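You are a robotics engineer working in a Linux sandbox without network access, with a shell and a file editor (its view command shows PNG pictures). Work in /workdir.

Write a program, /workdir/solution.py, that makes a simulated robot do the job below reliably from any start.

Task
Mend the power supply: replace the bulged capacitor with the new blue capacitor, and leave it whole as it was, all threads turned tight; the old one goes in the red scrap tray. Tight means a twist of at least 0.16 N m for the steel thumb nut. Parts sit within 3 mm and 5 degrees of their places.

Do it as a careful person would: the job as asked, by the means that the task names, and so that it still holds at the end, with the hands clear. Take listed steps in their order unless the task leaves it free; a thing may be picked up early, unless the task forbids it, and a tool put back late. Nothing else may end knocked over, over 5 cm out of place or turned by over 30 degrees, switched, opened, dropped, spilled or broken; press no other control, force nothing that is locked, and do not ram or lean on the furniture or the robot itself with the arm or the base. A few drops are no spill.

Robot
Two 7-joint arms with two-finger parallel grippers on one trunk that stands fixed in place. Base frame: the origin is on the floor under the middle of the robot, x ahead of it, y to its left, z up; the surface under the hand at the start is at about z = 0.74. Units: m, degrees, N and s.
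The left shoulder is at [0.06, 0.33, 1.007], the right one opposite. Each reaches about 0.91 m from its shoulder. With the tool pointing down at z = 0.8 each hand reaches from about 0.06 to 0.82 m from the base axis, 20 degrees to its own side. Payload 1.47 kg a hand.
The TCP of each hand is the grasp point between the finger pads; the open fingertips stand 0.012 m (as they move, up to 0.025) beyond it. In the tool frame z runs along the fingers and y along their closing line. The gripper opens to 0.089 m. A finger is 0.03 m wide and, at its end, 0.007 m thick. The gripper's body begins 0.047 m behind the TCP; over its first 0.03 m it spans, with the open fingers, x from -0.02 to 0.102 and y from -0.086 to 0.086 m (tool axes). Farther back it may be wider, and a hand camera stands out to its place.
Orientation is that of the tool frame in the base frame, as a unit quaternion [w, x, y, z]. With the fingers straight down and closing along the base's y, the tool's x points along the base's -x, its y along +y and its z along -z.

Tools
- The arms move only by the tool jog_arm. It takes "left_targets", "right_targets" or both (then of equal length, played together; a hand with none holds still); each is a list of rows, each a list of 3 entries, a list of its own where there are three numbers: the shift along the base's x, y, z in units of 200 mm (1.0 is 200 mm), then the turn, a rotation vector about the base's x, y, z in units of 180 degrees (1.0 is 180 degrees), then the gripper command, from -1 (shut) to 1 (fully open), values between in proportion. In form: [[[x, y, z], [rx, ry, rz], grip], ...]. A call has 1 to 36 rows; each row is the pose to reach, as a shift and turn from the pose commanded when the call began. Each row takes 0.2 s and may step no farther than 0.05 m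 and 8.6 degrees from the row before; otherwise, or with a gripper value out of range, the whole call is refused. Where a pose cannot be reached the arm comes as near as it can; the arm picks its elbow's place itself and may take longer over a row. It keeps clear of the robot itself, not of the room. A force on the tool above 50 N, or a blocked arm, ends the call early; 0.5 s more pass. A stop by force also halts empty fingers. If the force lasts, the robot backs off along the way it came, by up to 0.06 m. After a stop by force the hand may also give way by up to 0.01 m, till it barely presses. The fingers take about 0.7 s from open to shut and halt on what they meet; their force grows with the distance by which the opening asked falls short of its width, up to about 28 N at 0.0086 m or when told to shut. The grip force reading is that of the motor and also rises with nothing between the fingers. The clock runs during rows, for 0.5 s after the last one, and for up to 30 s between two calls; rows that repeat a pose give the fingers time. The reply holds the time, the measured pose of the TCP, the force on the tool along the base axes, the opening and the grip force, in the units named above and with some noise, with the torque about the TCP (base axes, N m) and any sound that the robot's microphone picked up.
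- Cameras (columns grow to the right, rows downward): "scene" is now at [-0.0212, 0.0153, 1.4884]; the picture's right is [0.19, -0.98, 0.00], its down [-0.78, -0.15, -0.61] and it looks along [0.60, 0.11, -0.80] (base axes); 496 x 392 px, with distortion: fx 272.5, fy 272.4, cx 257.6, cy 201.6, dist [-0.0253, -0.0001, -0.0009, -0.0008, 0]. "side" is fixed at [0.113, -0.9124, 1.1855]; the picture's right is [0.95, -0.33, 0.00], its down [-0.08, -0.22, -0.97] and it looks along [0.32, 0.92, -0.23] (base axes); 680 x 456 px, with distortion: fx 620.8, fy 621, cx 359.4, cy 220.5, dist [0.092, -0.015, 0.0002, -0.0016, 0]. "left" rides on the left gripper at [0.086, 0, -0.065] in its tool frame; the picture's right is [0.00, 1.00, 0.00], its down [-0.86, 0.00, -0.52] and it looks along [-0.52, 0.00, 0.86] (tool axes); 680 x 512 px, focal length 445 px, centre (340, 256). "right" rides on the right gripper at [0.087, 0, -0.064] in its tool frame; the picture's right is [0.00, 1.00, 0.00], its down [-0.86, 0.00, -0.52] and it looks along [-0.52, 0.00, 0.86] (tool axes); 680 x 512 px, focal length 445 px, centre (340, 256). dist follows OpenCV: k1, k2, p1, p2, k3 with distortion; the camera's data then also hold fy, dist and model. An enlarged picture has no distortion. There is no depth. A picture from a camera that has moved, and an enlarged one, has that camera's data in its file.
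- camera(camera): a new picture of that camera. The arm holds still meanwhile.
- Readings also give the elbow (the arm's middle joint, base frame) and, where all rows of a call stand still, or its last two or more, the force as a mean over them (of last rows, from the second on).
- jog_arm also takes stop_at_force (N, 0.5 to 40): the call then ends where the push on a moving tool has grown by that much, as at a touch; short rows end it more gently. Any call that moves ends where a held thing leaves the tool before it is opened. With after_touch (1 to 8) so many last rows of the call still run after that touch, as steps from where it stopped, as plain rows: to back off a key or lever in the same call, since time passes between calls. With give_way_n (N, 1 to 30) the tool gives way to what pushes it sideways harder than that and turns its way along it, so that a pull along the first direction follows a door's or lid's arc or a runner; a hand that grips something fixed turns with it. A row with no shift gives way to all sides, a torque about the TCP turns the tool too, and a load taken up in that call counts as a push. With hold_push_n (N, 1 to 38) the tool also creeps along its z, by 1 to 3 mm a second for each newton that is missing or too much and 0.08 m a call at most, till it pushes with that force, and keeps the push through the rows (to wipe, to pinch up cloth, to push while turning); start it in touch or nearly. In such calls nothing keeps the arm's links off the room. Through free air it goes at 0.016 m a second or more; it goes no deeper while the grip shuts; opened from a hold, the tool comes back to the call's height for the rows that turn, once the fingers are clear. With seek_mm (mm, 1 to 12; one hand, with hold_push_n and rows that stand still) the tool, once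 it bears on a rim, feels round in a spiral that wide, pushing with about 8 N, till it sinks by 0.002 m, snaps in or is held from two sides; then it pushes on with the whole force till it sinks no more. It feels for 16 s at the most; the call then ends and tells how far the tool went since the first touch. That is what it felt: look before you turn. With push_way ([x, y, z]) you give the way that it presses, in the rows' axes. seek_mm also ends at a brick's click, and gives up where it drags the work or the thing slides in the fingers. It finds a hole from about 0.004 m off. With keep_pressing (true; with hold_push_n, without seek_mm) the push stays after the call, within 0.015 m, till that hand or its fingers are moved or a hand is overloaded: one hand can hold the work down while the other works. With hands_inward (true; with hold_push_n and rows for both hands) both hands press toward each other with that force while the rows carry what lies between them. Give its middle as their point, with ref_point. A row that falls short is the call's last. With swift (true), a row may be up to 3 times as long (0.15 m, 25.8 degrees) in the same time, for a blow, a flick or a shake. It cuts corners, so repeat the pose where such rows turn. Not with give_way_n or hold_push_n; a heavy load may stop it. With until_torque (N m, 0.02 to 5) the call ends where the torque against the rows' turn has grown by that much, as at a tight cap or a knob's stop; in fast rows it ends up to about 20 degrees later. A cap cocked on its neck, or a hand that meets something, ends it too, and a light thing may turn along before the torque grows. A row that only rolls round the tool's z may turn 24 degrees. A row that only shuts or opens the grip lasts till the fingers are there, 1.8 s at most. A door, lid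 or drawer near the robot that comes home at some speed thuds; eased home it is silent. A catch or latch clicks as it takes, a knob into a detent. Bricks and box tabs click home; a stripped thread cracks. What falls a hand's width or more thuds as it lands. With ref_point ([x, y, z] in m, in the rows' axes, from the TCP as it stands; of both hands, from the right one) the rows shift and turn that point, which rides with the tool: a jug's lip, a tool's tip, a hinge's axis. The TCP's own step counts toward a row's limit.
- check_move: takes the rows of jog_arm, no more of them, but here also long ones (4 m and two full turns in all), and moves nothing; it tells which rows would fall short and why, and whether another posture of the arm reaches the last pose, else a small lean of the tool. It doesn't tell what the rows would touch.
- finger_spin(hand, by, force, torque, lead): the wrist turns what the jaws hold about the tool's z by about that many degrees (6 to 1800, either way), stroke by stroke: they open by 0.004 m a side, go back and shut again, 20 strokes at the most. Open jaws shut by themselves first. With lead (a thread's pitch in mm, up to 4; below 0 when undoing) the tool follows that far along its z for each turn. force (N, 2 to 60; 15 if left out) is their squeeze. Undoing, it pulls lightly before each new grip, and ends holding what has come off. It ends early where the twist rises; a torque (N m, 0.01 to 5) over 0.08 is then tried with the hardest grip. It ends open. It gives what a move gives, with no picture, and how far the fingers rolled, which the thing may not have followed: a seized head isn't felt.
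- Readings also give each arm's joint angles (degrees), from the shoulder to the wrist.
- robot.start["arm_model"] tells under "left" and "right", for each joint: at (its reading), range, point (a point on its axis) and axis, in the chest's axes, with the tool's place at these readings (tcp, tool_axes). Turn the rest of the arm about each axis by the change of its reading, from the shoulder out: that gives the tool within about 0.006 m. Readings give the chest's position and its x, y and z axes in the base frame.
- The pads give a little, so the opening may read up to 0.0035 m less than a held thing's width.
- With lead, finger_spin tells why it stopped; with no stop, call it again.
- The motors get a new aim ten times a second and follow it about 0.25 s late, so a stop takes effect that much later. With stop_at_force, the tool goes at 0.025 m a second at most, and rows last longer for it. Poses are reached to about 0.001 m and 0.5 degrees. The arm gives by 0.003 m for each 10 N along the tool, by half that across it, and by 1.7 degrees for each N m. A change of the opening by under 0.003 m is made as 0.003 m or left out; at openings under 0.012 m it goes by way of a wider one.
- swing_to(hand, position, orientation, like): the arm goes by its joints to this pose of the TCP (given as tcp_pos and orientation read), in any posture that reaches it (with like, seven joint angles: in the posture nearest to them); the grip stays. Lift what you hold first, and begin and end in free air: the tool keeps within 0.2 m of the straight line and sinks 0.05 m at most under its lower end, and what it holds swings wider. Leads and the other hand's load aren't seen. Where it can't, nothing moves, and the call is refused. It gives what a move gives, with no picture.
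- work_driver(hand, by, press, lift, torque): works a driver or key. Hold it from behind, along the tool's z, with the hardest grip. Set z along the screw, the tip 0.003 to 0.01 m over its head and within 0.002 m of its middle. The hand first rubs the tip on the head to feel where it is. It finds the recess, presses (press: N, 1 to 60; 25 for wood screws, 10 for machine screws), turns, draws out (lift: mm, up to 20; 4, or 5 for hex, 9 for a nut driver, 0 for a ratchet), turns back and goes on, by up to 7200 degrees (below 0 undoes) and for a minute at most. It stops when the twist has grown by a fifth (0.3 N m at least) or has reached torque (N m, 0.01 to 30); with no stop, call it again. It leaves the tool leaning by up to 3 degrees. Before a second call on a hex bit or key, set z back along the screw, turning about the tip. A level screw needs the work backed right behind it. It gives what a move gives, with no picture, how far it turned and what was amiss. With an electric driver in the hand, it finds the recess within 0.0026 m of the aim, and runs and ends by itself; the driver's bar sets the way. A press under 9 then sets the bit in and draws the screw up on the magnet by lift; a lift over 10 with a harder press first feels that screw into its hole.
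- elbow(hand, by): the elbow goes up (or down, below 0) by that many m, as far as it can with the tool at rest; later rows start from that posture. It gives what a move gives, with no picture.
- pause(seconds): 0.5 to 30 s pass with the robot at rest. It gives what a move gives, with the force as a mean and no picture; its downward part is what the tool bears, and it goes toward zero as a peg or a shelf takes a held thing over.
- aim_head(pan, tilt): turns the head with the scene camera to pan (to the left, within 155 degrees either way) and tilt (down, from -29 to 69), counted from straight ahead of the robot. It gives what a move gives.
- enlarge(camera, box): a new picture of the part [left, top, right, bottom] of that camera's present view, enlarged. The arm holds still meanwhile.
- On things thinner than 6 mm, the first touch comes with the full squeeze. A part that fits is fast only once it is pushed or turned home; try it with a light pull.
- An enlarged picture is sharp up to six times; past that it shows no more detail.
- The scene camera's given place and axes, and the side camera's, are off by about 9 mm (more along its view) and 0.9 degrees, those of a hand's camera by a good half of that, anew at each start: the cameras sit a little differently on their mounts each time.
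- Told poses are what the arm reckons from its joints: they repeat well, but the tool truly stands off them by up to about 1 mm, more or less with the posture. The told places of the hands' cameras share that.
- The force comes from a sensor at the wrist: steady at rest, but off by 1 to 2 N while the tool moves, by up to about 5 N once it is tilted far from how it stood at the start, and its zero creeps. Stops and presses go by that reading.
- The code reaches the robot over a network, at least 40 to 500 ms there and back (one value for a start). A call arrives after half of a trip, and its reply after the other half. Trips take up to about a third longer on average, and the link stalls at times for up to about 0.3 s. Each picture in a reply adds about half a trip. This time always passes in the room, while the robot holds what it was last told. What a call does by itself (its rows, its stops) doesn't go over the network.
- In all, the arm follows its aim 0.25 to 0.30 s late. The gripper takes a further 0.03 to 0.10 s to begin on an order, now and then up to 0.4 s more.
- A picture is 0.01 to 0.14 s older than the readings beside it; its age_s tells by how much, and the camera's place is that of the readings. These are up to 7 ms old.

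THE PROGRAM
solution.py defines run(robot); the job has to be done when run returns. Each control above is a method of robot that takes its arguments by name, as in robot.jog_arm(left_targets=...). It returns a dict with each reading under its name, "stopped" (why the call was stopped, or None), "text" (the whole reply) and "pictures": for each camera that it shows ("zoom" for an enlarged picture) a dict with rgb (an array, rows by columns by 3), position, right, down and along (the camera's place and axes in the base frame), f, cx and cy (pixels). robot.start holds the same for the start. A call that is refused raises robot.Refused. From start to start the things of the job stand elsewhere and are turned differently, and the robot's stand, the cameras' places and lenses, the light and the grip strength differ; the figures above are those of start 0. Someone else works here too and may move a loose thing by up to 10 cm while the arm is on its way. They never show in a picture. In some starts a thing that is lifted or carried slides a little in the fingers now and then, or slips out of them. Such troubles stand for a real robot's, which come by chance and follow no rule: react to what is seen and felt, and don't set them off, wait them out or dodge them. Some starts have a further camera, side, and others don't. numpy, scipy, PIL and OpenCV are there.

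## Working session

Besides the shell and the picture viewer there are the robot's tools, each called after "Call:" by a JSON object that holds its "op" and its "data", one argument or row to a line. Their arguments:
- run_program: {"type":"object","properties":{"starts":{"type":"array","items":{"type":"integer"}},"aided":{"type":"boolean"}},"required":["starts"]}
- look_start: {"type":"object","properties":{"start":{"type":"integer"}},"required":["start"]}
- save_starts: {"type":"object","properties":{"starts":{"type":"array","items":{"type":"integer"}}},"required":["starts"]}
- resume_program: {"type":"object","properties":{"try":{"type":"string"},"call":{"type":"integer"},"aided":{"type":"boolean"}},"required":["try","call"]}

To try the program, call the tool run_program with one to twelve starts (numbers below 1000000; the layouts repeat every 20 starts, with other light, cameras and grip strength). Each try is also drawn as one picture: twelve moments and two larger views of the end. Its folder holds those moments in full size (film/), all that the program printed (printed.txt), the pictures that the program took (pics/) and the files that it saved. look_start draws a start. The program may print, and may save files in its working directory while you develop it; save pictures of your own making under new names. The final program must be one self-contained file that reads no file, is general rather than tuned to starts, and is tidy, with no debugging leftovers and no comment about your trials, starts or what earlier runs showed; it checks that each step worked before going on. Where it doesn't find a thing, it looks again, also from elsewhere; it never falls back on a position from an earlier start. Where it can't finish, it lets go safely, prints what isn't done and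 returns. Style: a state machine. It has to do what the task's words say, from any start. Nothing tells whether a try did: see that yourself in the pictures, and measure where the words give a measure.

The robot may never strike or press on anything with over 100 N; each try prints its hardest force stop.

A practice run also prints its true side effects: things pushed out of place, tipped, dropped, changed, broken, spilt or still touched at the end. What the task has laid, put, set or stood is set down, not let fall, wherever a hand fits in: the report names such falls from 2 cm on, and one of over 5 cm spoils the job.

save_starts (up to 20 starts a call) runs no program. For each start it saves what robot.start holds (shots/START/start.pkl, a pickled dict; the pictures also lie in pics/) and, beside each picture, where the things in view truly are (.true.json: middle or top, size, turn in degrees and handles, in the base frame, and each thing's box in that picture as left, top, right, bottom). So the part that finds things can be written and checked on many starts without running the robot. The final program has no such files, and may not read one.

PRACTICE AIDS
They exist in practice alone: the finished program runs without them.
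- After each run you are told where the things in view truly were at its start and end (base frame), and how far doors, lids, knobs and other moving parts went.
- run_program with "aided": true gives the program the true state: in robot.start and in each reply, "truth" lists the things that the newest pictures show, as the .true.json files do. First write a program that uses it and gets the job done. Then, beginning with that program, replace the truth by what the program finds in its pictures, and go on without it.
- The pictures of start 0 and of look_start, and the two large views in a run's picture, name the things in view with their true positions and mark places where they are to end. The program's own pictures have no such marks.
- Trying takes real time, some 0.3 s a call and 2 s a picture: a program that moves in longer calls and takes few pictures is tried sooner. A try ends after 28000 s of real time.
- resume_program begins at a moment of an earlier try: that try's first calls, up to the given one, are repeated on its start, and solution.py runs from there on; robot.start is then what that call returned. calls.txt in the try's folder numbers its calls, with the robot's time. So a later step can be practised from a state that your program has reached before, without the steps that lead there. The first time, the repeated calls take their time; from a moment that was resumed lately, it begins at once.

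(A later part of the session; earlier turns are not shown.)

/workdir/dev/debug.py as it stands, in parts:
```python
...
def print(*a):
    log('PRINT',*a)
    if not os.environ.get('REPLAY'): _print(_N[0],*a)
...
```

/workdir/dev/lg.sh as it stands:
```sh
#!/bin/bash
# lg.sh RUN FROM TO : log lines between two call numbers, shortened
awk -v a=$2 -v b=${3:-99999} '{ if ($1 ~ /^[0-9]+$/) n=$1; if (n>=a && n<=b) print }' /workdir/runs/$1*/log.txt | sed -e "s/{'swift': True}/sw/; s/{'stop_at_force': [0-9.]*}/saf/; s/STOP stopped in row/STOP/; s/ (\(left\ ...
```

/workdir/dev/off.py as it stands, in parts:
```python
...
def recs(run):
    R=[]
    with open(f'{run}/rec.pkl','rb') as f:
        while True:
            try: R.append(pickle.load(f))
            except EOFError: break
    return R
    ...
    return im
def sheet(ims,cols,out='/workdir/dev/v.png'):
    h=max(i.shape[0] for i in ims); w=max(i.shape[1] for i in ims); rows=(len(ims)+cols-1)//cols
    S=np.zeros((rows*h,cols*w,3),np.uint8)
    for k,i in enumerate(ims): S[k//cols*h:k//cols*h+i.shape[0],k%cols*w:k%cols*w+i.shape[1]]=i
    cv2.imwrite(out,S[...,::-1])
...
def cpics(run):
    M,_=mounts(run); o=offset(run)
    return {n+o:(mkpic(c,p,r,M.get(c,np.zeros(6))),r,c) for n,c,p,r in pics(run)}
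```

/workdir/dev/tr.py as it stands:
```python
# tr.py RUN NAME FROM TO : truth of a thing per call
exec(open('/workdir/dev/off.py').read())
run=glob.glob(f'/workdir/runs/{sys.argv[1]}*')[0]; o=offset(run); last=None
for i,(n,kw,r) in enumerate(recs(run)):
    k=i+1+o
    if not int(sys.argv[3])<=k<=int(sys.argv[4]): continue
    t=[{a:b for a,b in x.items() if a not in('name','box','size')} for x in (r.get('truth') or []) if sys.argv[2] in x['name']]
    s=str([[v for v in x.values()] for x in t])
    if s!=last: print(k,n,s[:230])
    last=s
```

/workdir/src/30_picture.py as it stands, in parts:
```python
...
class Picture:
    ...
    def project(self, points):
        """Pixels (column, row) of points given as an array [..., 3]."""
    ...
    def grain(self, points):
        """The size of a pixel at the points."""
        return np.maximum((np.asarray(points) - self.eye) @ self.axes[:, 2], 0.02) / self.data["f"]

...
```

```bash
cd /workdir && W=215 dev/lg.sh 037_start15 240 306; python3 dev/tr.py 037_start15 nut 240 322 | head -60
```

```text
 240 t=609.8 r n=6 d=[ 4.2 50.7 -0.2] r=90.0 sw p=[ 0.5483 -0.222 1.0101] y=-139.3 l=[-0.2 -0.2] F=[-0.3, -0.6, 0.2] Tz=0.0 w=0.0884 g=0.2 J7=-26 
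 241 camera 'right'
 fit NUT pic239 r=0.01 [0.5941 0.2065 0.754 ] d=[ 0. 12.8 0. ] yaw=-89.94 sup=0.00 seen=0.00 tint=1.00 no 0.1s
 fit LYING_NUT pic239 r=0.03 [0.5941 0.1937 0.7518] d=[0. 0. 0.] yaw=-89.94 sup=0.00 seen=0.00 tint=1.00 no 0.4s
 fit OLD_CAP pic239 r=0.01 [0.4312 0.0277 0.798 ] d=[-0.8 0.2 0. ] yaw=170.00 sup=0.73 seen=1.00 tint=1.00 OK 0.1s
 fit TRAY pic239 r=0.01 [0.4317 0.0272 0.768 ] d=[-0.1 -0.1 0. ] yaw=-113.98 sup=0.69 seen=0.80 tint=0.75 OK 0.1s
 fit BLOCK pic239 r=0.01 [ 0.5999 -0.1895 0.758 ] d=[-2.8 1.9 0. ] yaw=-89.98 sup=0.92 seen=1.00 tint=1.00 OK 0.1s
 fit BLOCK pic241 r=0.01 [ 0.6004 -0.1891 0.758 ] d=[0.5 0.4 0. ] yaw=-89.91 sup=0.97 seen=0.72 tint=1.00 OK 0.1s
 fit NUT pic239 r=0.17 [ 0.5149 -0.2465 0.754 ] d=[-6.3 -1.1 0. ] yaw=0.00 sup=0.72 seen=1.00 tint=1.00 OK 0.4s
 fit LYING_NUT pic239 r=0.18 [ 0.5119 -0.2401 0.7518] d=[-9.2 5.4 0. ] yaw=-148.34 sup=0.73 seen=1.00 tint=1.00 OK 2.3s
 fit NUT pic239 r=0.07 [ 0.6217 -0.174 0.772 ] d=[21.3 15.1 0. ] yaw=-89.91 sup=0.36 seen=1.00 tint=1.00 no 0.2s
 fit LYING_NUT pic239 r=0.08 [ 0.6328 -0.2164 0.7698] d=[ 32.4 -27.2 0. ] yaw=90.24 sup=0.57 seen=1.00 tint=1.00 no 1.0s
 fit NUT pic241 r=0.17 [ 0.5192 -0.2434 0.754 ] d=[-1.9 2. 0. ] yaw=0.00 sup=0.65 seen=1.00 tint=1.00 OK 0.5s
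 fit LYING_NUT pic241 r=0.18 [ 0.5124 -0.2347 0.7518] d=[-8.8 10.7 0. ] yaw=-141.67 sup=0.90 seen=1.00 tint=1.00 OK 2.3s
 fit NUT pic241 r=0.07 [ 0.6264 -0.2103 0.772 ] d=[ 26. -21.2 0. ] yaw=-89.91 sup=0.40 seen=1.00 tint=1.00 no 0.3s
 fit LYING_NUT pic241 r=0.08 [ 0.6351 -0.2082 0.7698] d=[ 34.7 -19. 0. ] yaw=-90.39 sup=0.59 seen=0.48 tint=1.00 no 1.1s
 242 camera 'right'
== fetch right thumb nut (call 242, t=610)
 243 t=622.2 r n=8 d=[ -41.8 -5.5 -177.8] r=104.0 sw p=[ 0.5065 -0.2278 0.8315] y=128.3 l=[-42.8 -34.2] F=[-0.4, -1.1, -0.1] Tz=0.12 w=0.0372 g=0.0 J7=145 
 244 camera 'right'
 fit LYING_NUT pic244 r=0.02 [ 0.5089 -0.2376 0.7518] d=[-3.5 -2.8 0. ] yaw=-141.68 sup=0.62 seen=1.00 tint=1.00 no 0.1s
 fit NUT pic244 r=0.03 [ 0.5146 -0.241 0.754 ] d=[ 2.2 -6.3 0. ] yaw=-141.67 sup=0.50 seen=1.00 tint=1.00 no 0.2s
 fit LYING_NUT pic244 r=0.13 [ 0.6099 -0.2482 0.7518] d=[ 97.5 -13.5 0. ] yaw=179.62 sup=0.35 seen=1.00 tint=1.00 no 2.7s
 fit NUT pic244 r=0.14 [ 0.5146 -0.241 0.754 ] d=[ 2.2 -6.3 0. ] yaw=-141.67 sup=0.50 seen=1.00 tint=1.00 no 0.8s
== search right thumb nut (call 244, t=622)
 245 t=628.2 r n=5 d=[ 13.1 -42.3 177.9] r=60.5 sw p=[ 0.5191 -0.2693 1.009 ] y=101.8 l=[ 0. -0.] F=[-0.7, -0.4, -0.1] Tz=0.0 w=0.0888 g=0.1 J7=85 
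 246 camera 'right'
 247 t=630.6 r n=6 d=[27.9 42.5 0.2] r=90.0 sw p=[ 0.5477 -0.2268 1.0095] y=-168.1 l=[-0.3 0.2] F=[-0.2, -0.5, 0.0] Tz=0.01 w=0.0888 g=0.1 J7=2 
 248 camera 'right'
 fit NUT pic246 r=0.01 [0.5933 0.1858 0.754 ] d=[-0.9 -7.8 0. ] yaw=-89.94 sup=0.00 seen=0.00 tint=1.00 no 0.1s
 fit LYING_NUT pic246 r=0.03 [0.5732 0.2031 0.7518] d=[-21. 9.4 0. ] yaw=-93.47 sup=0.53 seen=0.23 tint=1.00 no 0.4s
 fit OLD_CAP pic246 r=0.01 [0.4312 0.0284 0.798 ] d=[-0. 0.7 0. ] yaw=170.00 sup=0.68 seen=1.00 tint=1.00 OK 0.1s
 fit LYING_OLD_CAP pic246 r=0.07 [0.4217 0.066 0.7575] d=[-9.5 38.3 0. ] yaw=-165.66 sup=0.81 seen=1.00 tint=0.87 OK 0.8s
 fit TRAY pic246 r=0.01 [0.4317 0.0279 0.768 ] d=[-0.1 0.6 0. ] yaw=-114.10 sup=0.78 seen=1.00 tint=0.65 OK 0.1s
 fit BLOCK pic246 r=0.01 [ 0.6 -0.1892 0.758 ] d=[-0.4 -0.1 0. ] yaw=-90.00 sup=0.91 seen=1.00 tint=1.00 OK 0.1s
 fit LYING_OLD_CAP pic248 r=0.01 [0.4174 0.0615 0.7575] d=[-4.2 -4.5 0. ] yaw=-153.60 sup=0.90 seen=0.14 tint=0.00 no 0.1s
 fit OLD_CAP pic248 r=0.07 [0.4508 0.007 0.798 ] d=[ 29.2 -59. 0. ] yaw=-165.66 sup=0.38 seen=0.25 tint=1.00 no 0.3s
 fit TRAY pic248 r=0.01 [0.4314 0.0296 0.768 ] d=[-0.2 1.7 0. ] yaw=-114.10 sup=0.81 seen=0.37 tint=1.00 OK 0.2s
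 fit BLOCK pic248 r=0.01 [ 0.6002 -0.1893 0.758 ] d=[ 0.2 -0. 0. ] yaw=-89.94 sup=0.97 seen=0.50 tint=1.00 OK 0.1s
 fit NUT pic246 r=0.17 [ 0.515 -0.2443 0.754 ] d=[ 2.7 -9.6 0. ] yaw=-141.67 sup=0.51 seen=1.00 tint=1.00 no 0.5s
 fit LYING_NUT pic246 r=0.18 [ 0.634 -0.2087 0.7518] d=[121.6 26. 0. ] yaw=90.71 sup=0.65 seen=1.00 tint=1.00 no 2.2s
 fit NUT pic246 r=0.07 [ 0.6241 -0.2187 0.772 ] d=[ 24. -29.4 0. ] yaw=-90.00 sup=0.36 seen=1.00 tint=1.00 no 0.2s
 fit LYING_NUT pic246 r=0.08 [ 0.6288 -0.2162 0.7698] d=[ 28.8 -26.9 0. ] yaw=92.06 sup=0.56 seen=1.00 tint=1.00 no 1.1s
 fit NUT pic248 r=0.17 [ 0.5161 -0.2443 0.754 ] d=[ 3.7 -9.6 0. ] yaw=-141.67 sup=0.72 seen=1.00 tint=1.00 OK 0.5s
 fit LYING_NUT pic248 r=0.18 [ 0.5891 -0.2247 0.7518] d=[76.8 10. 0. ] yaw=179.60 sup=0.56 seen=1.00 tint=1.00 no 2.2s
 fit NUT pic248 r=0.07 [ 0.6008 -0.1844 0.772 ] d=[0.7 4.8 0. ] yaw=-90.00 sup=0.33 seen=1.00 tint=1.00 no 0.2s
 fit LYING_NUT pic248 r=0.08 [ 0.6034 -0.1552 0.7698] d=[ 3.4 34. 0. ] yaw=0.92 sup=0.39 seen=0.64 tint=1.00 no 1.0s
 249 t=643.2 r n=5 d=[ -56.7 -21.8 -169.9] r=1.3 sw p=[ 0.4908 -0.2489 0.8406] y=-169.1 l=[-0.2 -0.1] F=[-0.2, -0.4, 0.1] Tz=0.01 w=0.0888 g=0.0 J7=3 
 250 camera 'right'
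 fit NUT pic250 r=0.02 [ 0.5161 -0.2431 0.754 ] d=[-0. 1.2 0. ] yaw=-141.67 sup=0.46 seen=1.00 tint=1.00 no 0.1s
 fit LYING_NUT pic250 r=0.03 [ 0.5159 -0.2611 0.7518] d=[ -0.2 -16.8 0. ] yaw=-53.34 sup=0.39 seen=1.00 tint=1.00 no 0.7s
 fit NUT pic250 r=0.13 [ 0.5161 -0.2431 0.754 ] d=[-0. 1.2 0. ] yaw=-141.67 sup=0.46 seen=1.00 tint=1.00 no 0.7s
 fit LYING_NUT pic250 r=0.14 [ 0.4292 -0.2481 0.7518] d=[-86.9 -3.8 0. ] yaw=180.00 sup=0.26 seen=1.00 tint=1.00 no 3.0s
 251 camera 'right'
 252 t=650.5 r n=6 d=[14.4 15.5 -6.5] r=74.5 sw p=[ 0.5059 -0.2341 0.8335] y=138.1 l=[-36.6 -41.2] F=[-0.1, -0.8, 0.1] Tz=0.07 w=0.0368 g=0.0 J7=144 
 253 t=655.2 r n=11 d=[ -0.1 0.1 -65. ] r=0.1 saf p=[ 0.5052 -0.2338 0.7678] y=138.2 l=[-36.9 -41.1] F=[-0.2, -0.8, 0.1] Tz=0.08 w=0.0368 g=0.2 J7=154 
 254 t=656.6 r n=1 d=[0. 0. 0.] r=0.0 p=[ 0.5052 -0.2337 0.7679] y=138.3 l=[-36.7 -41.2] F=[-0.1, -0.9, 0.3] Tz=0.08 w=0.0236 g=27.9 J7=154 
 255 t=657.8 r n=2 d=[ 0. 0. 30.] r=0.0 p=[ 0.505 -0.234 0.7985] y=138.3 l=[-36.7 -41.1] F=[-0.2, -0.7, -0.3] Tz=0.07 w=0.0236 g=27.9 J7=150 
 256 t=661.5 r n=14 d=[ 22.9 -20.4 5.4] r=90.1 {'swift': False} p=[ 0.5283 -0.2543 0.8042] y=138.2 l=[23.3 26.1] F=[0.3, -0.7, -0.4] Tz=-0.02 w=0.0236 g=27.7 J7=47 
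 257 elbow {'hand': 'right', 'by': 0.2}
 258 t=668.8 r n=36 d=[ 0. 0. -50.] r=0.0 saf p=[ 0.5284 -0.2534 0.7691] y=138.2 l=[23.3 26.1] F=[-0.3, -0.8, 0.2] Tz=-0.07 w=0.0236 g=28.1 J7=39 STOP 25
 259 t=670.0 r n=1 d=[0. 0. 0.] r=0.0 p=[ 0.5283 -0.2534 0.7691] y=138.2 l=[23.3 26.1] F=[-0.3, -0.7, 0.1] Tz=-0.06 w=0.0296 g=0.0 J7=39 
 260 t=671.2 r n=1 d=[0. 0. 0.] r=0.0 p=[ 0.5283 -0.2534 0.7691] y=138.2 l=[23.3 26.1] F=[-0.2, -0.8, 0.0] Tz=-0.05 w=0.0376 g=0.0 J7=39 
 261 t=673.0 r n=5 d=[ 13.7 -12.2 59.2] r=0.0 p=[ 0.5412 -0.2664 0.8282] y=138.2 l=[23.2 26.1] F=[-0.2, -0.6, -0.2] Tz=-0.04 w=0.0376 g=0.2 J7=39 
== search right thumb nut (call 261, t=673)
 262 t=674.9 r n=5 d=[ 6.2 1.7 181.8] r=35.7 sw p=[ 0.5473 -0.2641 1.0096] y=145.4 l=[0.4 0.2] F=[-0.2, -0.8, -0.3] Tz=0.0 w=0.0888 g=0.1 J7=43 
 263 camera 'right'
 264 t=677.3 r n=6 d=[-9.2 49.9 0.2] r=90.1 sw p=[ 0.5391 -0.2139 1.0098] y=-124.1 l=[-0.3 0.1] F=[-0.3, -0.7, 0.0] Tz=0.0 w=0.0888 g=0.0 J7=-41 
 265 camera 'right'
 fit LYING_OLD_CAP pic263 r=0.01 [0.4149 0.0639 0.7575] d=[-6.7 -2.1 0. ] yaw=-154.73 sup=0.94 seen=0.35 tint=0.96 OK 0.1s
 fit TRAY pic263 r=0.01 [0.4314 0.0288 0.768 ] d=[-0.2 0.9 0. ] yaw=-113.53 sup=0.81 seen=0.56 tint=0.78 OK 0.2s
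 fit BLOCK pic263 r=0.01 [ 0.5999 -0.1895 0.758 ] d=[-0.1 -0.2 0. ] yaw=-89.96 sup=0.93 seen=1.00 tint=1.00 OK 0.1s
 fit BLOCK pic265 r=0.01 [ 0.6002 -0.1892 0.758 ] d=[0.2 0.3 0. ] yaw=-89.93 sup=0.89 seen=0.70 tint=1.00 OK 0.1s
 fit NUT pic263 r=0.17 [ 0.5205 -0.2437 0.754 ] d=[2.5 0.4 0. ] yaw=0.00 sup=0.74 seen=1.00 tint=1.00 OK 0.5s
 fit LYING_NUT pic263 r=0.18 [ 0.5156 -0.2382 0.7518] d=[-2.4 5.9 0. ] yaw=-138.85 sup=0.60 seen=1.00 tint=1.00 no 2.4s
 fit NUT pic263 r=0.07 [ 0.6228 -0.1729 0.772 ] d=[22.7 16.3 0. ] yaw=-89.93 sup=0.37 seen=1.00 tint=1.00 no 0.2s
 fit LYING_NUT pic263 r=0.08 [ 0.6339 -0.1734 0.7698] d=[33.7 15.8 0. ] yaw=92.66 sup=0.61 seen=1.00 tint=1.00 no 1.1s
 fit NUT pic265 r=0.17 [ 0.5201 -0.2412 0.754 ] d=[2.1 2.9 0. ] yaw=0.00 sup=0.75 seen=1.00 tint=1.00 OK 0.5s
 fit LYING_NUT pic265 r=0.18 [ 0.6347 -0.2135 0.7518] d=[116.7 30.6 0. ] yaw=88.08 sup=0.57 seen=1.00 tint=1.00 no 2.1s
 fit NUT pic265 r=0.07 [ 0.6259 -0.2089 0.772 ] d=[ 25.7 -19.7 0. ] yaw=-89.93 sup=0.36 seen=1.00 tint=1.00 no 0.2s
 fit LYING_NUT pic265 r=0.08 [ 0.5672 -0.2091 0.7698] d=[-32.9 -19.9 0. ] yaw=-87.10 sup=0.54 seen=1.00 tint=1.00 no 1.1s
 266 t=688.2 r n=5 d=[ -32.7 -48.2 -169.9] r=0.2 sw p=[ 0.5055 -0.2625 0.8398] y=-123.9 l=[ 0.2 -0. ] F=[-0.3, -0.6, 0.0] Tz=0.01 w=0.0888 g=0.1 J7=-44 
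 267 camera 'right'
 fit NUT pic267 r=0.02 [ 0.5205 -0.2407 0.754 ] d=[0.3 0.6 0. ] yaw=0.00 sup=0.65 seen=1.00 tint=1.00 OK 0.1s
 fit LYING_NUT pic267 r=0.03 [ 0.5207 -0.248 0.7518] d=[ 0.6 -6.7 0. ] yaw=-11.30 sup=0.50 seen=1.00 tint=1.00 no 0.6s
 fit NUT pic267 r=0.13 [ 0.5205 -0.2407 0.754 ] d=[0.3 0.6 0. ] yaw=0.00 sup=0.65 seen=1.00 tint=1.00 OK 0.7s
 fit LYING_NUT pic267 r=0.14 [ 0.5207 -0.248 0.7518] d=[ 0.6 -6.7 0. ] yaw=-11.30 sup=0.50 seen=1.00 tint=1.00 no 2.9s
 268 camera 'right'
== fetch right thumb nut (call 268, t=688)
 269 t=695.0 r n=1 d=[14.8 21.8 -7.9] r=4.0 sw p=[ 0.5206 -0.2406 0.8325] y=-120.0 l=[ 0.3 -0.2] F=[-0.3, -0.7, 0.0] Tz=0.01 w=0.038 g=0.0 J7=-42 
 270 camera 'right'
 fit NUT pic270 r=0.02 [ 0.5206 -0.2397 0.754 ] d=[0.1 1. 0. ] yaw=0.00 sup=0.70 seen=1.00 tint=1.00 OK 0.0s
 fit LYING_NUT pic270 r=0.03 [ 0.5249 -0.2317 0.7518] d=[4.4 8.9 0. ] yaw=150.97 sup=0.53 seen=1.00 tint=1.00 no 0.6s
 fit BLOCK pic270 r=0.01 [ 0.6001 -0.1887 0.758 ] d=[-0.1 0.4 0. ] yaw=-89.89 sup=0.82 seen=0.51 tint=1.00 OK 0.1s
 271 t=700.8 r n=11 d=[ 0.1 1. -65.1] r=0.1 saf p=[ 0.5209 -0.2395 0.7679] y=-120.0 l=[ 0.1 -0.2] F=[-0.2, -0.6, 0.2] Tz=0.0 w=0.038 g=0.2 J7=-36 
 272 t=702.0 r n=1 d=[0. 0. 0.] r=0.0 p=[ 0.5208 -0.2394 0.7678] y=-120.0 l=[ 0.1 -0.2] F=[-0.1, -0.6, 0.2] Tz=0.01 w=0.024 g=27.6 J7=-36 
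 273 t=703.4 r n=3 d=[ 0. 0. 20.] r=0.0 p=[ 0.5206 -0.2396 0.7874] y=-120.0 l=[ 0.3 -0.2] F=[0.0, -0.7, -0.4] Tz=0.0 w=0.024 g=27.8 J7=-38 
== start_nut right thumb nut (call 273, t=703)
 274 t=709.7 r n=27 d=[ 74. 173.9 114.6] r=96.3 {'swift': False} p=[ 0.5955 -0.0655 0.9024] y=-24.0 l=[0. 0.2] F=[-0.1, -0.7, 0.0] Tz=0.01 w=0.024 g=27.6 J7=-113 
 275 elbow {'hand': 'right', 'by': 0.2}
 276 pause {'seconds': 0.5}
 277 camera 'right'
 fit NUT pic277 r=0.01 [ 0.599 -0.0673 0.8876] d=[ 3.3 -1. 0. ] yaw=96.10 sup=0.40 seen=1.00 tint=1.00 no 0.1s
 278 t=714.8 r n=4 d=[ -3.5 1. -11.1] r=0.1 saf p=[ 0.5917 -0.0648 0.891 ] y=-23.9 l=[ 0.1 -0. ] F=[-0.1, -0.6, -0.2] Tz=0.01 w=0.024 g=28.0 J7=-120 
 279 t=717.3 r n=11 d=[ -0.1 0. -11. ] r=0.1 saf p=[ 0.5915 -0.0646 0.8857] y=-23.9 l=[ 0.1 -0. ] F=[-0.4, -0.7, -0.3] Tz=0.01 w=0.024 g=27.9 J7=-120 STOP 9
 280 t=720.9 r n=14 d=[ 2.8 -4.9 -0.7] r=260.0 {'hold_push_n': 3} p=[ 0.594 -0.0699 0.8778] y=76.1 l=[0.1 0.1] F=[-0.6, -0.4, 1.2] Tz=0.01 w=0.024 g=27.9 J7=124 
 281 t=721.9 r n=1 d=[0. 0. 0.4] r=0.0 p=[ 0.5941 -0.0701 0.8778] y=76.4 l=[0.1 0.1] F=[-1.5, -0.1, 0.7] Tz=0.02 w=0.024 g=28.1 J7=123 
 282 t=723.5 r n=4 d=[0. 0. 2.] r=0.0 p=[ 0.5939 -0.0703 0.88 ] y=76.3 l=[0. 0.2] F=[-0.7, -0.7, -0.3] Tz=0.01 w=0.024 g=27.9 J7=124 
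 283 t=725.9 r n=8 d=[0. 0. 8.] r=0.0 saf p=[ 0.594 -0.0703 0.8881] y=76.4 l=[0.1 0.1] F=[-0.3, -0.8, -0.4] Tz=0.0 w=0.024 g=27.9 J7=124 
 284 t=733.8 r n=35 d=[-2.7 5.4 13.8] r=260.0 {'swift': False} p=[ 0.5913 -0.0642 0.9021] y=-23.8 l=[0.3 0.2] F=[-0.3, -0.8, 0.0] Tz=0.01 w=0.024 g=27.9 J7=-122 
 285 pause {'seconds': 0.5}
 286 camera 'right'
 fit NUT pic286 r=0.01 [ 0.5956 -0.0657 0.8881] d=[ 0.8 -0.2 0. ] yaw=96.23 sup=0.43 seen=1.00 tint=1.00 no 0.1s
 287 t=737.4 r n=4 d=[ -0.8 0.1 -11.1] r=0.0 saf p=[ 0.5911 -0.064 0.8913] y=-23.8 l=[0.3 0.2] F=[-0.2, -0.6, -0.2] Tz=0.01 w=0.024 g=28.2 J7=-121 
 288 t=740.4 r n=11 d=[ -0.1 -0.1 -11.1] r=0.0 saf p=[ 0.5906 -0.0649 0.8791] y=-23.8 l=[0.3 0.2] F=[0.0, -0.5, -0.1] Tz=0.01 w=0.024 g=28.3 J7=-121 
 289 t=744.0 r n=14 d=[ 4. -5.8 -0.7] r=260.0 {'hold_push_n': 3} p=[ 0.594 -0.0703 0.8772] y=76.2 l=[-0.1 0.3] F=[-2.4, -1.6, 2.4] Tz=0.0 w=0.0236 g=27.9 J7=123 
 290 t=745.0 r n=1 d=[0. 0. 0.8] r=0.0 p=[ 0.5941 -0.0703 0.8772] y=76.4 l=[-0.1 0.3] F=[-2.9, -1.6, 1.6] Tz=0.02 w=0.0236 g=28.2 J7=123 
 291 t=746.0 r n=1 d=[0. 0. 0.5] r=0.0 p=[ 0.5941 -0.0703 0.8772] y=76.4 l=[-0.1 0.3] F=[-2.8, -1.6, 1.6] Tz=0.02 w=0.0236 g=28.5 J7=123 
 292 t=747.0 r n=1 d=[0. 0. 0.5] r=0.0 p=[ 0.5941 -0.0703 0.8773] y=76.5 l=[-0.1 0.5] F=[-2.9, -1.1, -0.7] Tz=0.02 w=0.0236 g=27.5 J7=123 
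 293 t=748.6 r n=4 d=[0. 0. 2.] r=0.0 p=[ 0.5941 -0.0704 0.8794] y=76.5 l=[-0.1 0.5] F=[-2.9, -1.2, -1.0] Tz=0.02 w=0.0236 g=28.2 J7=123 
 294 t=751.0 r n=8 d=[0. 0. 8.] r=0.0 saf p=[ 0.5946 -0.071 0.8886] y=76.5 l=[-0.1 0.3] F=[-0.3, -0.6, -0.3] Tz=0.0 w=0.0236 g=27.8 J7=123 
 295 t=758.9 r n=35 d=[-3.9 6.2 13.1] r=259.9 {'swift': False} p=[ 0.5906 -0.064 0.9013] y=-24.0 l=[-0. 0.5] F=[-0.1, -1.0, -0.3] Tz=0.01 w=0.0236 g=28.4 J7=-122 
 296 pause {'seconds': 0.5}
 297 camera 'right'
 fit NUT pic297 r=0.01 [ 0.5921 -0.0649 0.8876] d=[-3.1 0.7 0. ] yaw=95.87 sup=0.43 seen=1.00 tint=1.00 no 0.1s
 298 t=762.2 r n=4 d=[-4.3 2.2 -4.4] r=0.2 saf p=[ 0.5869 -0.0618 0.8968] y=-23.5 l=[0. 0.6] F=[-0.2, -1.1, -0.3] Tz=0.01 w=0.0236 g=28.1 J7=-122 
 299 t=765.2 r n=11 d=[ -0.2 -0.1 -10.9] r=0.1 saf p=[ 0.5865 -0.0625 0.8858] y=-23.7 l=[0.5 0. ] F=[0.0, -0.9, -0.1] Tz=0.01 w=0.0236 g=27.7 J7=-122 
PRINT start_nut: jog_arm was refused: row 2 steps farther than a row can; nothing moved
== recover right thumb nut (call 299, t=765)
 300 t=768.4 r n=9 d=[ 0. 0. 20.] r=0.0 saf p=[ 0.5865 -0.0623 0.9057] y=-23.7 l=[0.5 0. ] F=[-0.2, -0.7, 0.0] Tz=0.0 w=0.0236 g=27.6 J7=-122 
== park right thumb nut (call 300, t=768)
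 301 t=774.9 r n=28 d=[ -61. -169.2 -106.8] r=96.3 {'swift': False} p=[ 0.5249 -0.2321 0.7992] y=-120.2 l=[ 0.2 -0.1] F=[-0.2, -0.9, -0.3] Tz=0.0 w=0.0236 g=27.5 J7=-47 
 302 t=780.1 r n=21 d=[ 0.1 0.1 -33. ] r=0.0 saf p=[ 0.5251 -0.2314 0.7663] y=-120.0 l=[ 0.2 -0.1] F=[0.0, -0.8, -0.1] Tz=0.0 w=0.0236 g=28.2 J7=-46 
PRINT park: the right thumb nut did not come to rest where it should
== recover right thumb nut (call 302, t=780)
 303 t=783.0 r n=9 d=[ 0. 0. 20.] r=0.0 saf p=[ 0.5252 -0.2318 0.7862] y=-120.0 l=[ 0.2 -0.1] F=[0.1, -0.8, -0.3] Tz=0.0 w=0.0236 g=28.2 J7=-47 
== park right thumb nut (call 303, t=783)
 304 t=786.6 r n=9 d=[ 76. -43.1 13. ] r=14.9 {'swift': False} p=[ 0.6014 -0.2744 0.7989] y=-135.0 l=[-0.1 -0.1] F=[0.0, -1.3, -0.5] Tz=0.0 w=0.0236 g=28.0 J7=-39 
 305 t=791.9 r n=21 d=[ -0. -0. -32.9] r=0.0 saf p=[ 0.6017 -0.2748 0.7661] y=-135.0 l=[-0.2 -0.3] F=[0.2, -0.5, 0.9] Tz=0.0 w=0.0236 g=28.1 J7=-38 
PRINT park: the right thumb nut did not come to rest where it should
== recover right thumb nut (call 305, t=792)
 306 t=794.8 r n=9 d=[ 0. 0. 20.] r=0.0 saf p=[ 0.6011 -0.2745 0.7861] y=-135.0 l=[-0.2 -0.3] F=[0.0, -0.7, -0.4] Tz=0.01 w=0.0236 g=28.4 J7=-38 
== park right thumb nut (call 306, t=795)
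240 jog_arm [[[0.594, 0.193, 0.747], 74.0, 0, [0.74, 0.754]], [[0.513, -0.243, 0.752], 39.0, 90, [0.735, 0.769]]]
254 jog_arm [[[0.594, 0.193, 0.747], 74.0, 0, [0.74, 0.754]], [[0.514, -0.242, 0.752], 47.0, 90, [0.735, 0.769]]]
255 jog_arm [[[0.594, 0.193, 0.747], 74.0, 0, [0.74, 0.754]], [[0.514, -0.242, 0.782], 47.0, 90, [0.765, 0.799]]]
256 jog_arm [[[0.594, 0.193, 0.747], 74.0, 0, [0.74, 0.754]], [[0.516, -0.244, 0.793], 7.0, 179, [0.785, 0.8]]]
257 elbow [[[0.594, 0.193, 0.747], 74.0, 0, [0.74, 0.754]], [[0.516, -0.243, 0.792], 7.0, 179, [0.785, 0.8]]]
258 jog_arm [[[0.594, 0.193, 0.747], 74.0, 0, [0.74, 0.754]], [[0.516, -0.243, 0.758], 7.0, 179, [0.75, 0.765]]]
259 jog_arm [[[0.594, 0.193, 0.747], 74.0, 0, [0.74, 0.754]], [[0.519, -0.243, 0.747], 2.0, 180, [0.74, 0.754]]]
273 jog_arm [[[0.594, 0.193, 0.747], 74.0, 0, [0.74, 0.754]], [[0.519, -0.243, 0.767], 2.0, 180, [0.76, 0.774]]]
274 jog_arm [[[0.594, 0.193, 0.747], 74.0, 0, [0.74, 0.754]], [[0.599, -0.068, 0.882], 98.0, 180, [0.875, 0.889]]]
275 elbow [[[0.594, 0.193, 0.747], 74.0, 0, [0.74, 0.754]], [[0.599, -0.068, 0.881], 98.0, 180, [0.874, 0.888]]]
278 jog_arm [[[0.594, 0.193, 0.747], 74.0, 0, [0.74, 0.754]], [[0.595, -0.067, 0.87], 98.0, 180, [0.863, 0.877]]]
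279 jog_arm [[[0.594, 0.193, 0.747], 74.0, 0, [0.74, 0.754]], [[0.595, -0.067, 0.865], 98.0, 180, [0.858, 0.872]]]
280 jog_arm [[[0.594, 0.193, 0.747], 74.0, 0, [0.74, 0.754]], [[0.595, -0.067, 0.858], -159.0, 180, [0.851, 0.865]]]
282 jog_arm [[[0.594, 0.193, 0.747], 74.0, 0, [0.74, 0.754]], [[0.595, -0.067, 0.86], -159.0, 180, [0.853, 0.867]]]
283 jog_arm [[[0.594, 0.193, 0.747], 74.0, 0, [0.74, 0.754]], [[0.595, -0.067, 0.868], -159.0, 180, [0.861, 0.875]]]
284 jog_arm [[[0.594, 0.193, 0.747], 74.0, 0, [0.74, 0.754]], [[0.595, -0.066, 0.882], 101.0, 180, [0.875, 0.889]]]
287 jog_arm [[[0.594, 0.193, 0.747], 74.0, 0, [0.74, 0.754]], [[0.595, -0.066, 0.871], 101.0, 180, [0.864, 0.878]]]
288 jog_arm [[[0.594, 0.193, 0.747], 74.0, 0, [0.74, 0.754]], [[0.594, -0.067, 0.859], 101.0, 180, [0.852, 0.866]]]
289 jog_arm [[[0.594, 0.193, 0.747], 74.0, 0, [0.74, 0.754]], [[0.595, -0.067, 0.858], -153.0, 180, [0.851, 0.865]]]
290 jog_arm [[[0.594, 0.193, 0.747], 74.0, 0, [0.74, 0.754]], [[0.595, -0.067, 0.858], -152.0, 180, [0.851, 0.865]]]
293 jog_arm [[[0.594, 0.193, 0.747], 74.0, 0, [0.74, 0.754]], [[0.595, -0.067, 0.86], -152.0, 180, [0.853, 0.868]]]
294 jog_arm [[[0.594, 0.193, 0.747], 74.0, 0, [0.74, 0.754]], [[0.596, -0.067, 0.87], -152.0, 180, [0.863, 0.877]]]
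295 jog_arm [[[0.594, 0.193, 0.747], 74.0, 0, [0.74, 0.754]], [[0.595, -0.066, 0.882], 107.0, 180, [0.875, 0.889]]]
296 pause [[[0.594, 0.193, 0.747], 74.0, 0, [0.74, 0.754]], [[0.595, -0.067, 0.882], 107.0, 180, [0.875, 0.889]]]
298 jog_arm [[[0.594, 0.193, 0.747], 74.0, 0, [0.74, 0.754]], [[0.591, -0.064, 0.878], 108.0, 179, [0.871, 0.885]]]
299 jog_arm [[[0.594, 0.193, 0.747], 74.0, 0, [0.74, 0.754]], [[0.591, -0.064, 0.867], 108.0, 180, [0.86, 0.874]]]
300 jog_arm [[[0.594, 0.193, 0.747], 74.0, 0, [0.74, 0.754]], [[0.591, -0.064, 0.887], 108.0, 180, [0.88, 0.894]]]
301 jog_arm [[[0.594, 0.193, 0.747], 74.0, 0, [0.74, 0.754]], [[0.523, -0.236, 0.78], 11.0, 180, [0.773, 0.787]]]
302 jog_arm [[[0.594, 0.193, 0.747], 74.0, 0, [0.74, 0.754]], [[0.523, -0.235, 0.747], 11.0, 180, [0.74, 0.754]]]
303 jog_arm [[[0.594, 0.193, 0.747], 74.0, 0, [0.74, 0.754]], [[0.523, -0.236, 0.767], 11.0, 180, [0.76, 0.774]]]
304 jog_arm [[[0.594, 0.193, 0.747], 74.0, 0, [0.74, 0.754]], [[0.598, -0.278, 0.78], -3.0, 180, [0.773, 0.787]]]
305 jog_arm [[[0.594, 0.193, 0.747], 74.0, 0, [0.74, 0.754]], [[0.599, -0.278, 0.747], -3.0, 180, [0.74, 0.754]]]
306 jog_arm [[[0.594, 0.193, 0.747], 74.0, 0, [0.74, 0.754]], [[0.598, -0.278, 0.767], -3.0, 180, [0.76, 0.774]]]
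307 jog_arm [[[0.594, 0.193, 0.747], 74.0, 0, [0.74, 0.754]], [[0.535, -0.303, 0.78], -3.0, 180, [0.773, 0.787]]]
308 jog_arm [[[0.594, 0.193, 0.747], 74.0, 0, [0.74, 0.754]], [[0.536, -0.303, 0.747], -3.0, 180, [0.74, 0.754]]]
309 jog_arm [[[0.594, 0.193, 0.747], 74.0, 0, [0.74, 0.754]], [[0.536, -0.303, 0.767], -3.0, 180, [0.76, 0.774]]]
310 jog_arm [[[0.594, 0.193, 0.747], 74.0, 0, [0.74, 0.754]], [[0.648, -0.315, 0.78], -3.0, 180, [0.773, 0.787]]]
311 jog_arm [[[0.594, 0.193, 0.747], 74.0, 0, [0.74, 0.754]], [[0.649, -0.315, 0.747], -3.0, 180, [0.74, 0.755]]]
312 jog_arm [[[0.594, 0.193, 0.747], 74.0, 0, [0.74, 0.754]], [[0.648, -0.315, 0.767], -3.0, 180, [0.76, 0.774]]]
313 jog_arm [[[0.594, 0.193, 0.747], 74.0, 0, [0.74, 0.754]], [[0.586, -0.34, 0.78], -3.0, 180, [0.773, 0.787]]]
314 jog_arm [[[0.594, 0.193, 0.747], 74.0, 0, [0.74, 0.754]], [[0.586, -0.34, 0.747], -3.0, 180, [0.74, 0.754]]]
317 jog_arm []
```

```bash
cd /workdir && cat dev/off.py && cat > dev/t40.py <<'E'
import sys; sys.path.insert(0,'dev')
from off import *
run=sys.argv[1]; P=cpics(run); ims=[]
for n in map(int,sys.argv[2:]):
    pic,r,cam=P[n]
    t=[x for x in r.get('truth',[]) if 'nut' in x['name']]
    t=min(t,key=lambda x:np.linalg.norm(np.array(x['centre'])-pic.eye))
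    c=pic.project(np.array(t['centre'])); h=int(.026/pic.grain(np.array(t['centre'])))
    im=cv2.getRectSubPix(pic.data['rgb'],(2*h,2*h),tuple(map(float,c))); im=cv2.resize(im,(330,330),interpolation=cv2.INTER_CUBIC)
    cv2.putText(im,f"{n} tilt {t['tilt']}",(5,18),0,.6,(255,255,0),2); ims.append(im)
while len(ims)%4: ims.append(ims[0]*0)
cv2.imwrite('dev/v.png',np.vstack([np.hstack(ims[i:i+4]) for i in range(0,len(ims),4)])[...,::-1])
E
python3 dev/t40.py runs/037_start15 226 239 241 244 246 248 250 263 267 270 277 286
```

```text
# offline helpers
import sys,glob,json,pickle,os,time
import numpy as np, cv2
_src=''.join(open(f).read() for f in sorted(glob.glob('/workdir/src/[0-9]*.py')))
exec(compile(_src,'sol','exec'),globals())
np.set_printoptions(precision=4,suppress=True,linewidth=170)
def recs(run):
    R=[]
    with open(f'{run}/rec.pkl','rb') as f:
        while True:
            try: R.append(pickle.load(f))
            except EOFError: break
    return R
def pics(run):
    "list of (call number, camera, data, reply)"
    out=[]; last=None
    files=[f for f in sorted(glob.glob(f'{run}/pics/*.png')) if not os.path.basename(f).startswith('000')]
    for i,(n,kw,r) in enumerate(recs(run)):
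        if 'left_tcp_pos' in r: last=r
        for c,p in r['pictures'].items():
            f=files[len(out):len(out)+1]; assert not f or f[0].endswith(c+'.png')
            if f:
                p=dict(p); p['rgb']=cv2.imread(f[0])[...,::-1]; out.append((i+1,c,p,dict(last,truth=r.get('truth'))))
    return out
def toolpose(r,side): return Pose(np.array(r[side+'_tcp_pos']),Rotation.from_quat(np.roll(r[side+'_orientation'],-1)).as_matrix())
def mkpic(c,p,r,mount=np.zeros(6)):
    if c in('left','right'):
        T=toolpose(r,c); w=r[c+'_gripper_width']
        return Picture(p,mount,[T.outer(finger_points(w,s)) for s in(1,-1)])
    return Picture(p,mount)
def draw(pic,items,crop=None,scale=1,text=''):
    im=np.ascontiguousarray(pic.data['rgb']).copy()
    im=(im*(0.6+0.4*pic.clear[...,None])).astype(np.uint8)
    o=np.zeros(2)
    if crop is not None:
        c=pic.project(crop[0]); h=crop[1]; o=np.round(c-h)
        im=cv2.warpAffine(im,np.float32([[1,0,-o[0]],[0,1,-o[1]]]),(2*h,2*h))
    im=cv2.resize(im,None,fx=scale,fy=scale,interpolation=cv2.INTER_CUBIC)
    for sh,pose in items:
        pts,_=sh.edges(pose,pic.eye,0.002)
        for u,v in (pic.project(pose.outer(pts))-o+0.5)*scale-0.5:
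            if abs(u)<5000 and abs(v)<5000: cv2.circle(im,(int(u*16),int(v*16)),12,(255,0,255),-1,cv2.LINE_AA,4)
    cv2.putText(im,text,(2,12),0,0.42,(0,0,0),3); cv2.putText(im,text,(2,12),0,0.42,(255,255,0),1)
    return im
def sheet(ims,cols,out='/workdir/dev/v.png'):
    h=max(i.shape[0] for i in ims); w=max(i.shape[1] for i in ims); rows=(len(ims)+cols-1)//cols
    S=np.zeros((rows*h,cols*w,3),np.uint8)
    for k,i in enumerate(ims): S[k//cols*h:k//cols*h+i.shape[0],k%cols*w:k%cols*w+i.shape[1]]=i
    cv2.imwrite(out,S[...,::-1])
def tr(r,key): return [x for x in (r.get('truth') or []) if key in x['name'] and 'centre' in x]
def mounts(run):
    f=sorted(glob.glob(f'{run}/snap/*.pkl'),key=lambda s:int(os.path.basename(s)[:-4]))
    d=pickle.load(open(f[-1],'rb')); return {'left':d['arms'][0][1],'right':d['arms'][1][1]},d
def offset(run):
    return int([l for l in open(f'{run}/log.txt') if l.startswith('  ') and l.split()[0].isdigit()][0].split()[0])-1
def cpics(run):
    M,_=mounts(run); o=offset(run)
    return {n+o:(mkpic(c,p,r,M.get(c,np.zeros(6))),r,c) for n,c,p,r in pics(run)}Traceback (most recent call last):
  File "/workdir/dev/t40.py", line 3, in <module>
    run=sys.argv[1]; P=cpics(run); ims=[]
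                       ~~~~~^^^^^
  File "/workdir/dev/off.py", line 58, in cpics
    return {n+o:(mkpic(c,p,r,M.get(c,np.zeros(6))),r,c) for n,c,p,r in pics(run)}
                                                                       ~~~~^^^^^
  File "/workdir/dev/off.py", line 21, in pics
    f=files[len(out):len(out)+1]; assert not f or f[0].endswith(c+'.png')
                                         ^^^^^^^^^^^^^^^^^^^^^^^^^^^^^^^^
AssertionError
```

View /workdir/dev/v.png

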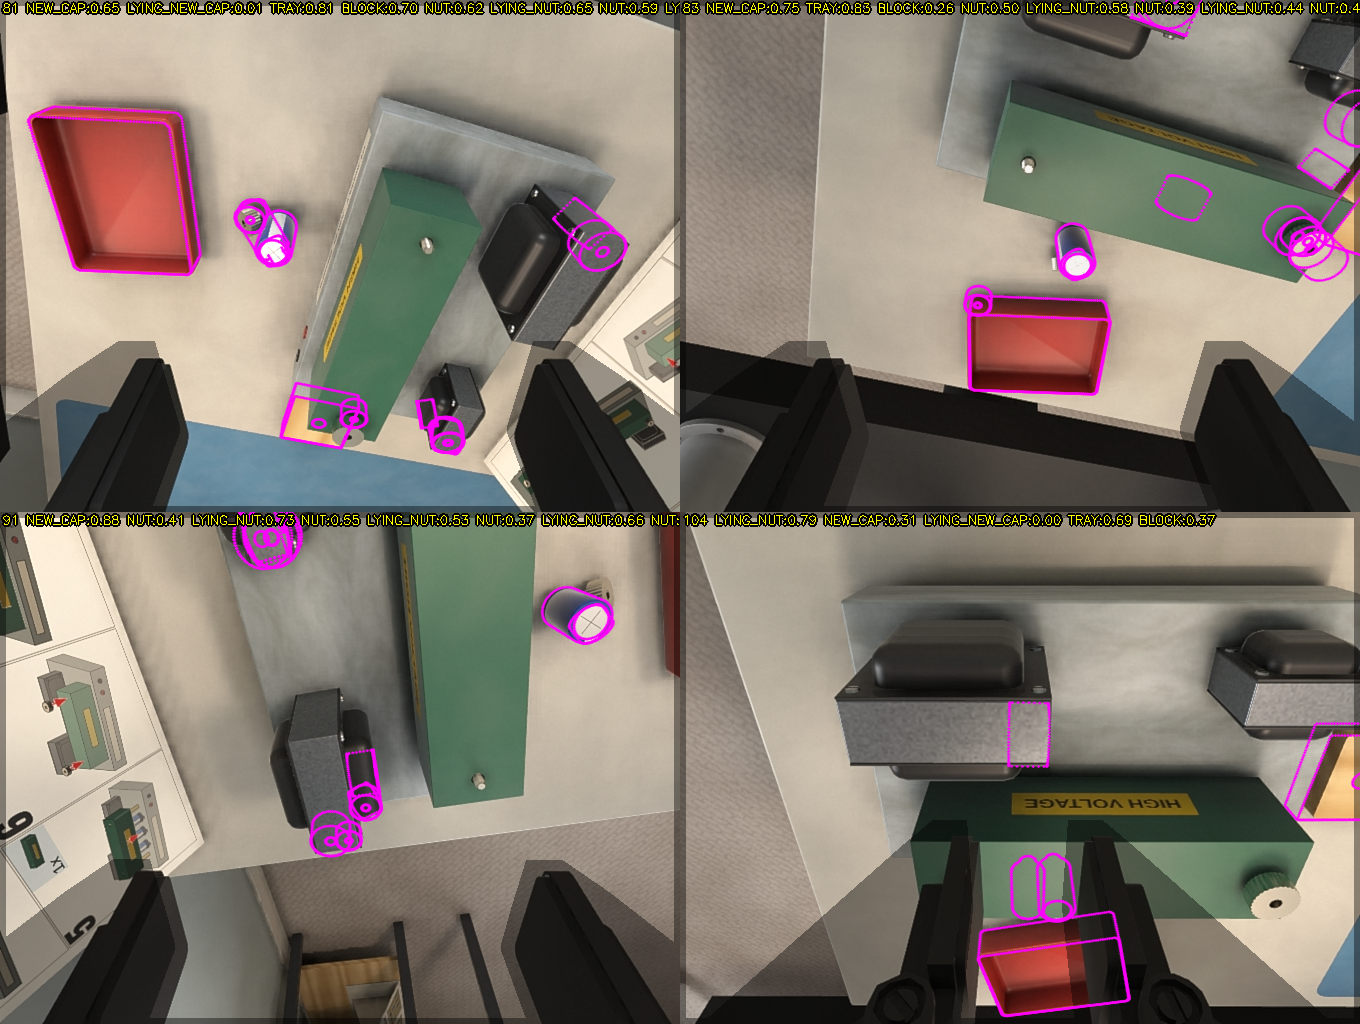

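```bash
cd /workdir && ls runs/037_start15/pics | grep png | head -30 | tr '\n' ' '; python3 - <<'E'
import sys; sys.path.insert(0,'/workdir/dev')
from off import *
print([(i+1,list(r['pictures'])) for i,(n,kw,r) in enumerate(recs('/workdir/runs/037_start15')) if r['pictures']][:30])
E
```

```text
268_left.png 271_right.png 272_right.png 285_right.png 287_right.png 288_right.png 290_right.png 292_right.png 294_right.png 297_right.png 298_right.png 310_right.png 313_right.png 315_right.png 316_right.png 318_right.png 325_right.png 335_right.png 347_right.png [(3, ['right']), (4, ['right']), (16, ['right']), (18, ['right']), (19, ['right']), (21, ['right']), (23, ['right']), (25, ['right']), (27, ['right']), (28, ['right']), (40, ['right']), (42, ['right']), (44, ['right']), (45, ['right']), (47, ['right']), (54, ['right']), (63, ['right']), (74, ['right'])]
```

```bash
cd /workdir && python3 - <<'E'
s=open('dev/off.py').read()
s=s.replace("""    for i,(n,kw,r) in enumerate(recs(run)):
        if 'left_tcp_pos' in r: last=r
        for c,p in r['pictures'].items():
            f=files""","""    R=recs(run); total=sum(len(r['pictures']) for _,_,r in R); files=files[max(len(files)-total,0):]
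    for i,(n,kw,r) in enumerate(R):
        if 'left_tcp_pos' in r: last=r
        for c,p in r['pictures'].items():
            f=files""")
open('dev/off.py','w').write(s)
E
python3 dev/t40.py runs/037_start15 226 239 241 244 246 248 250 263 267 270 277 286
```

```text
(no output)
```

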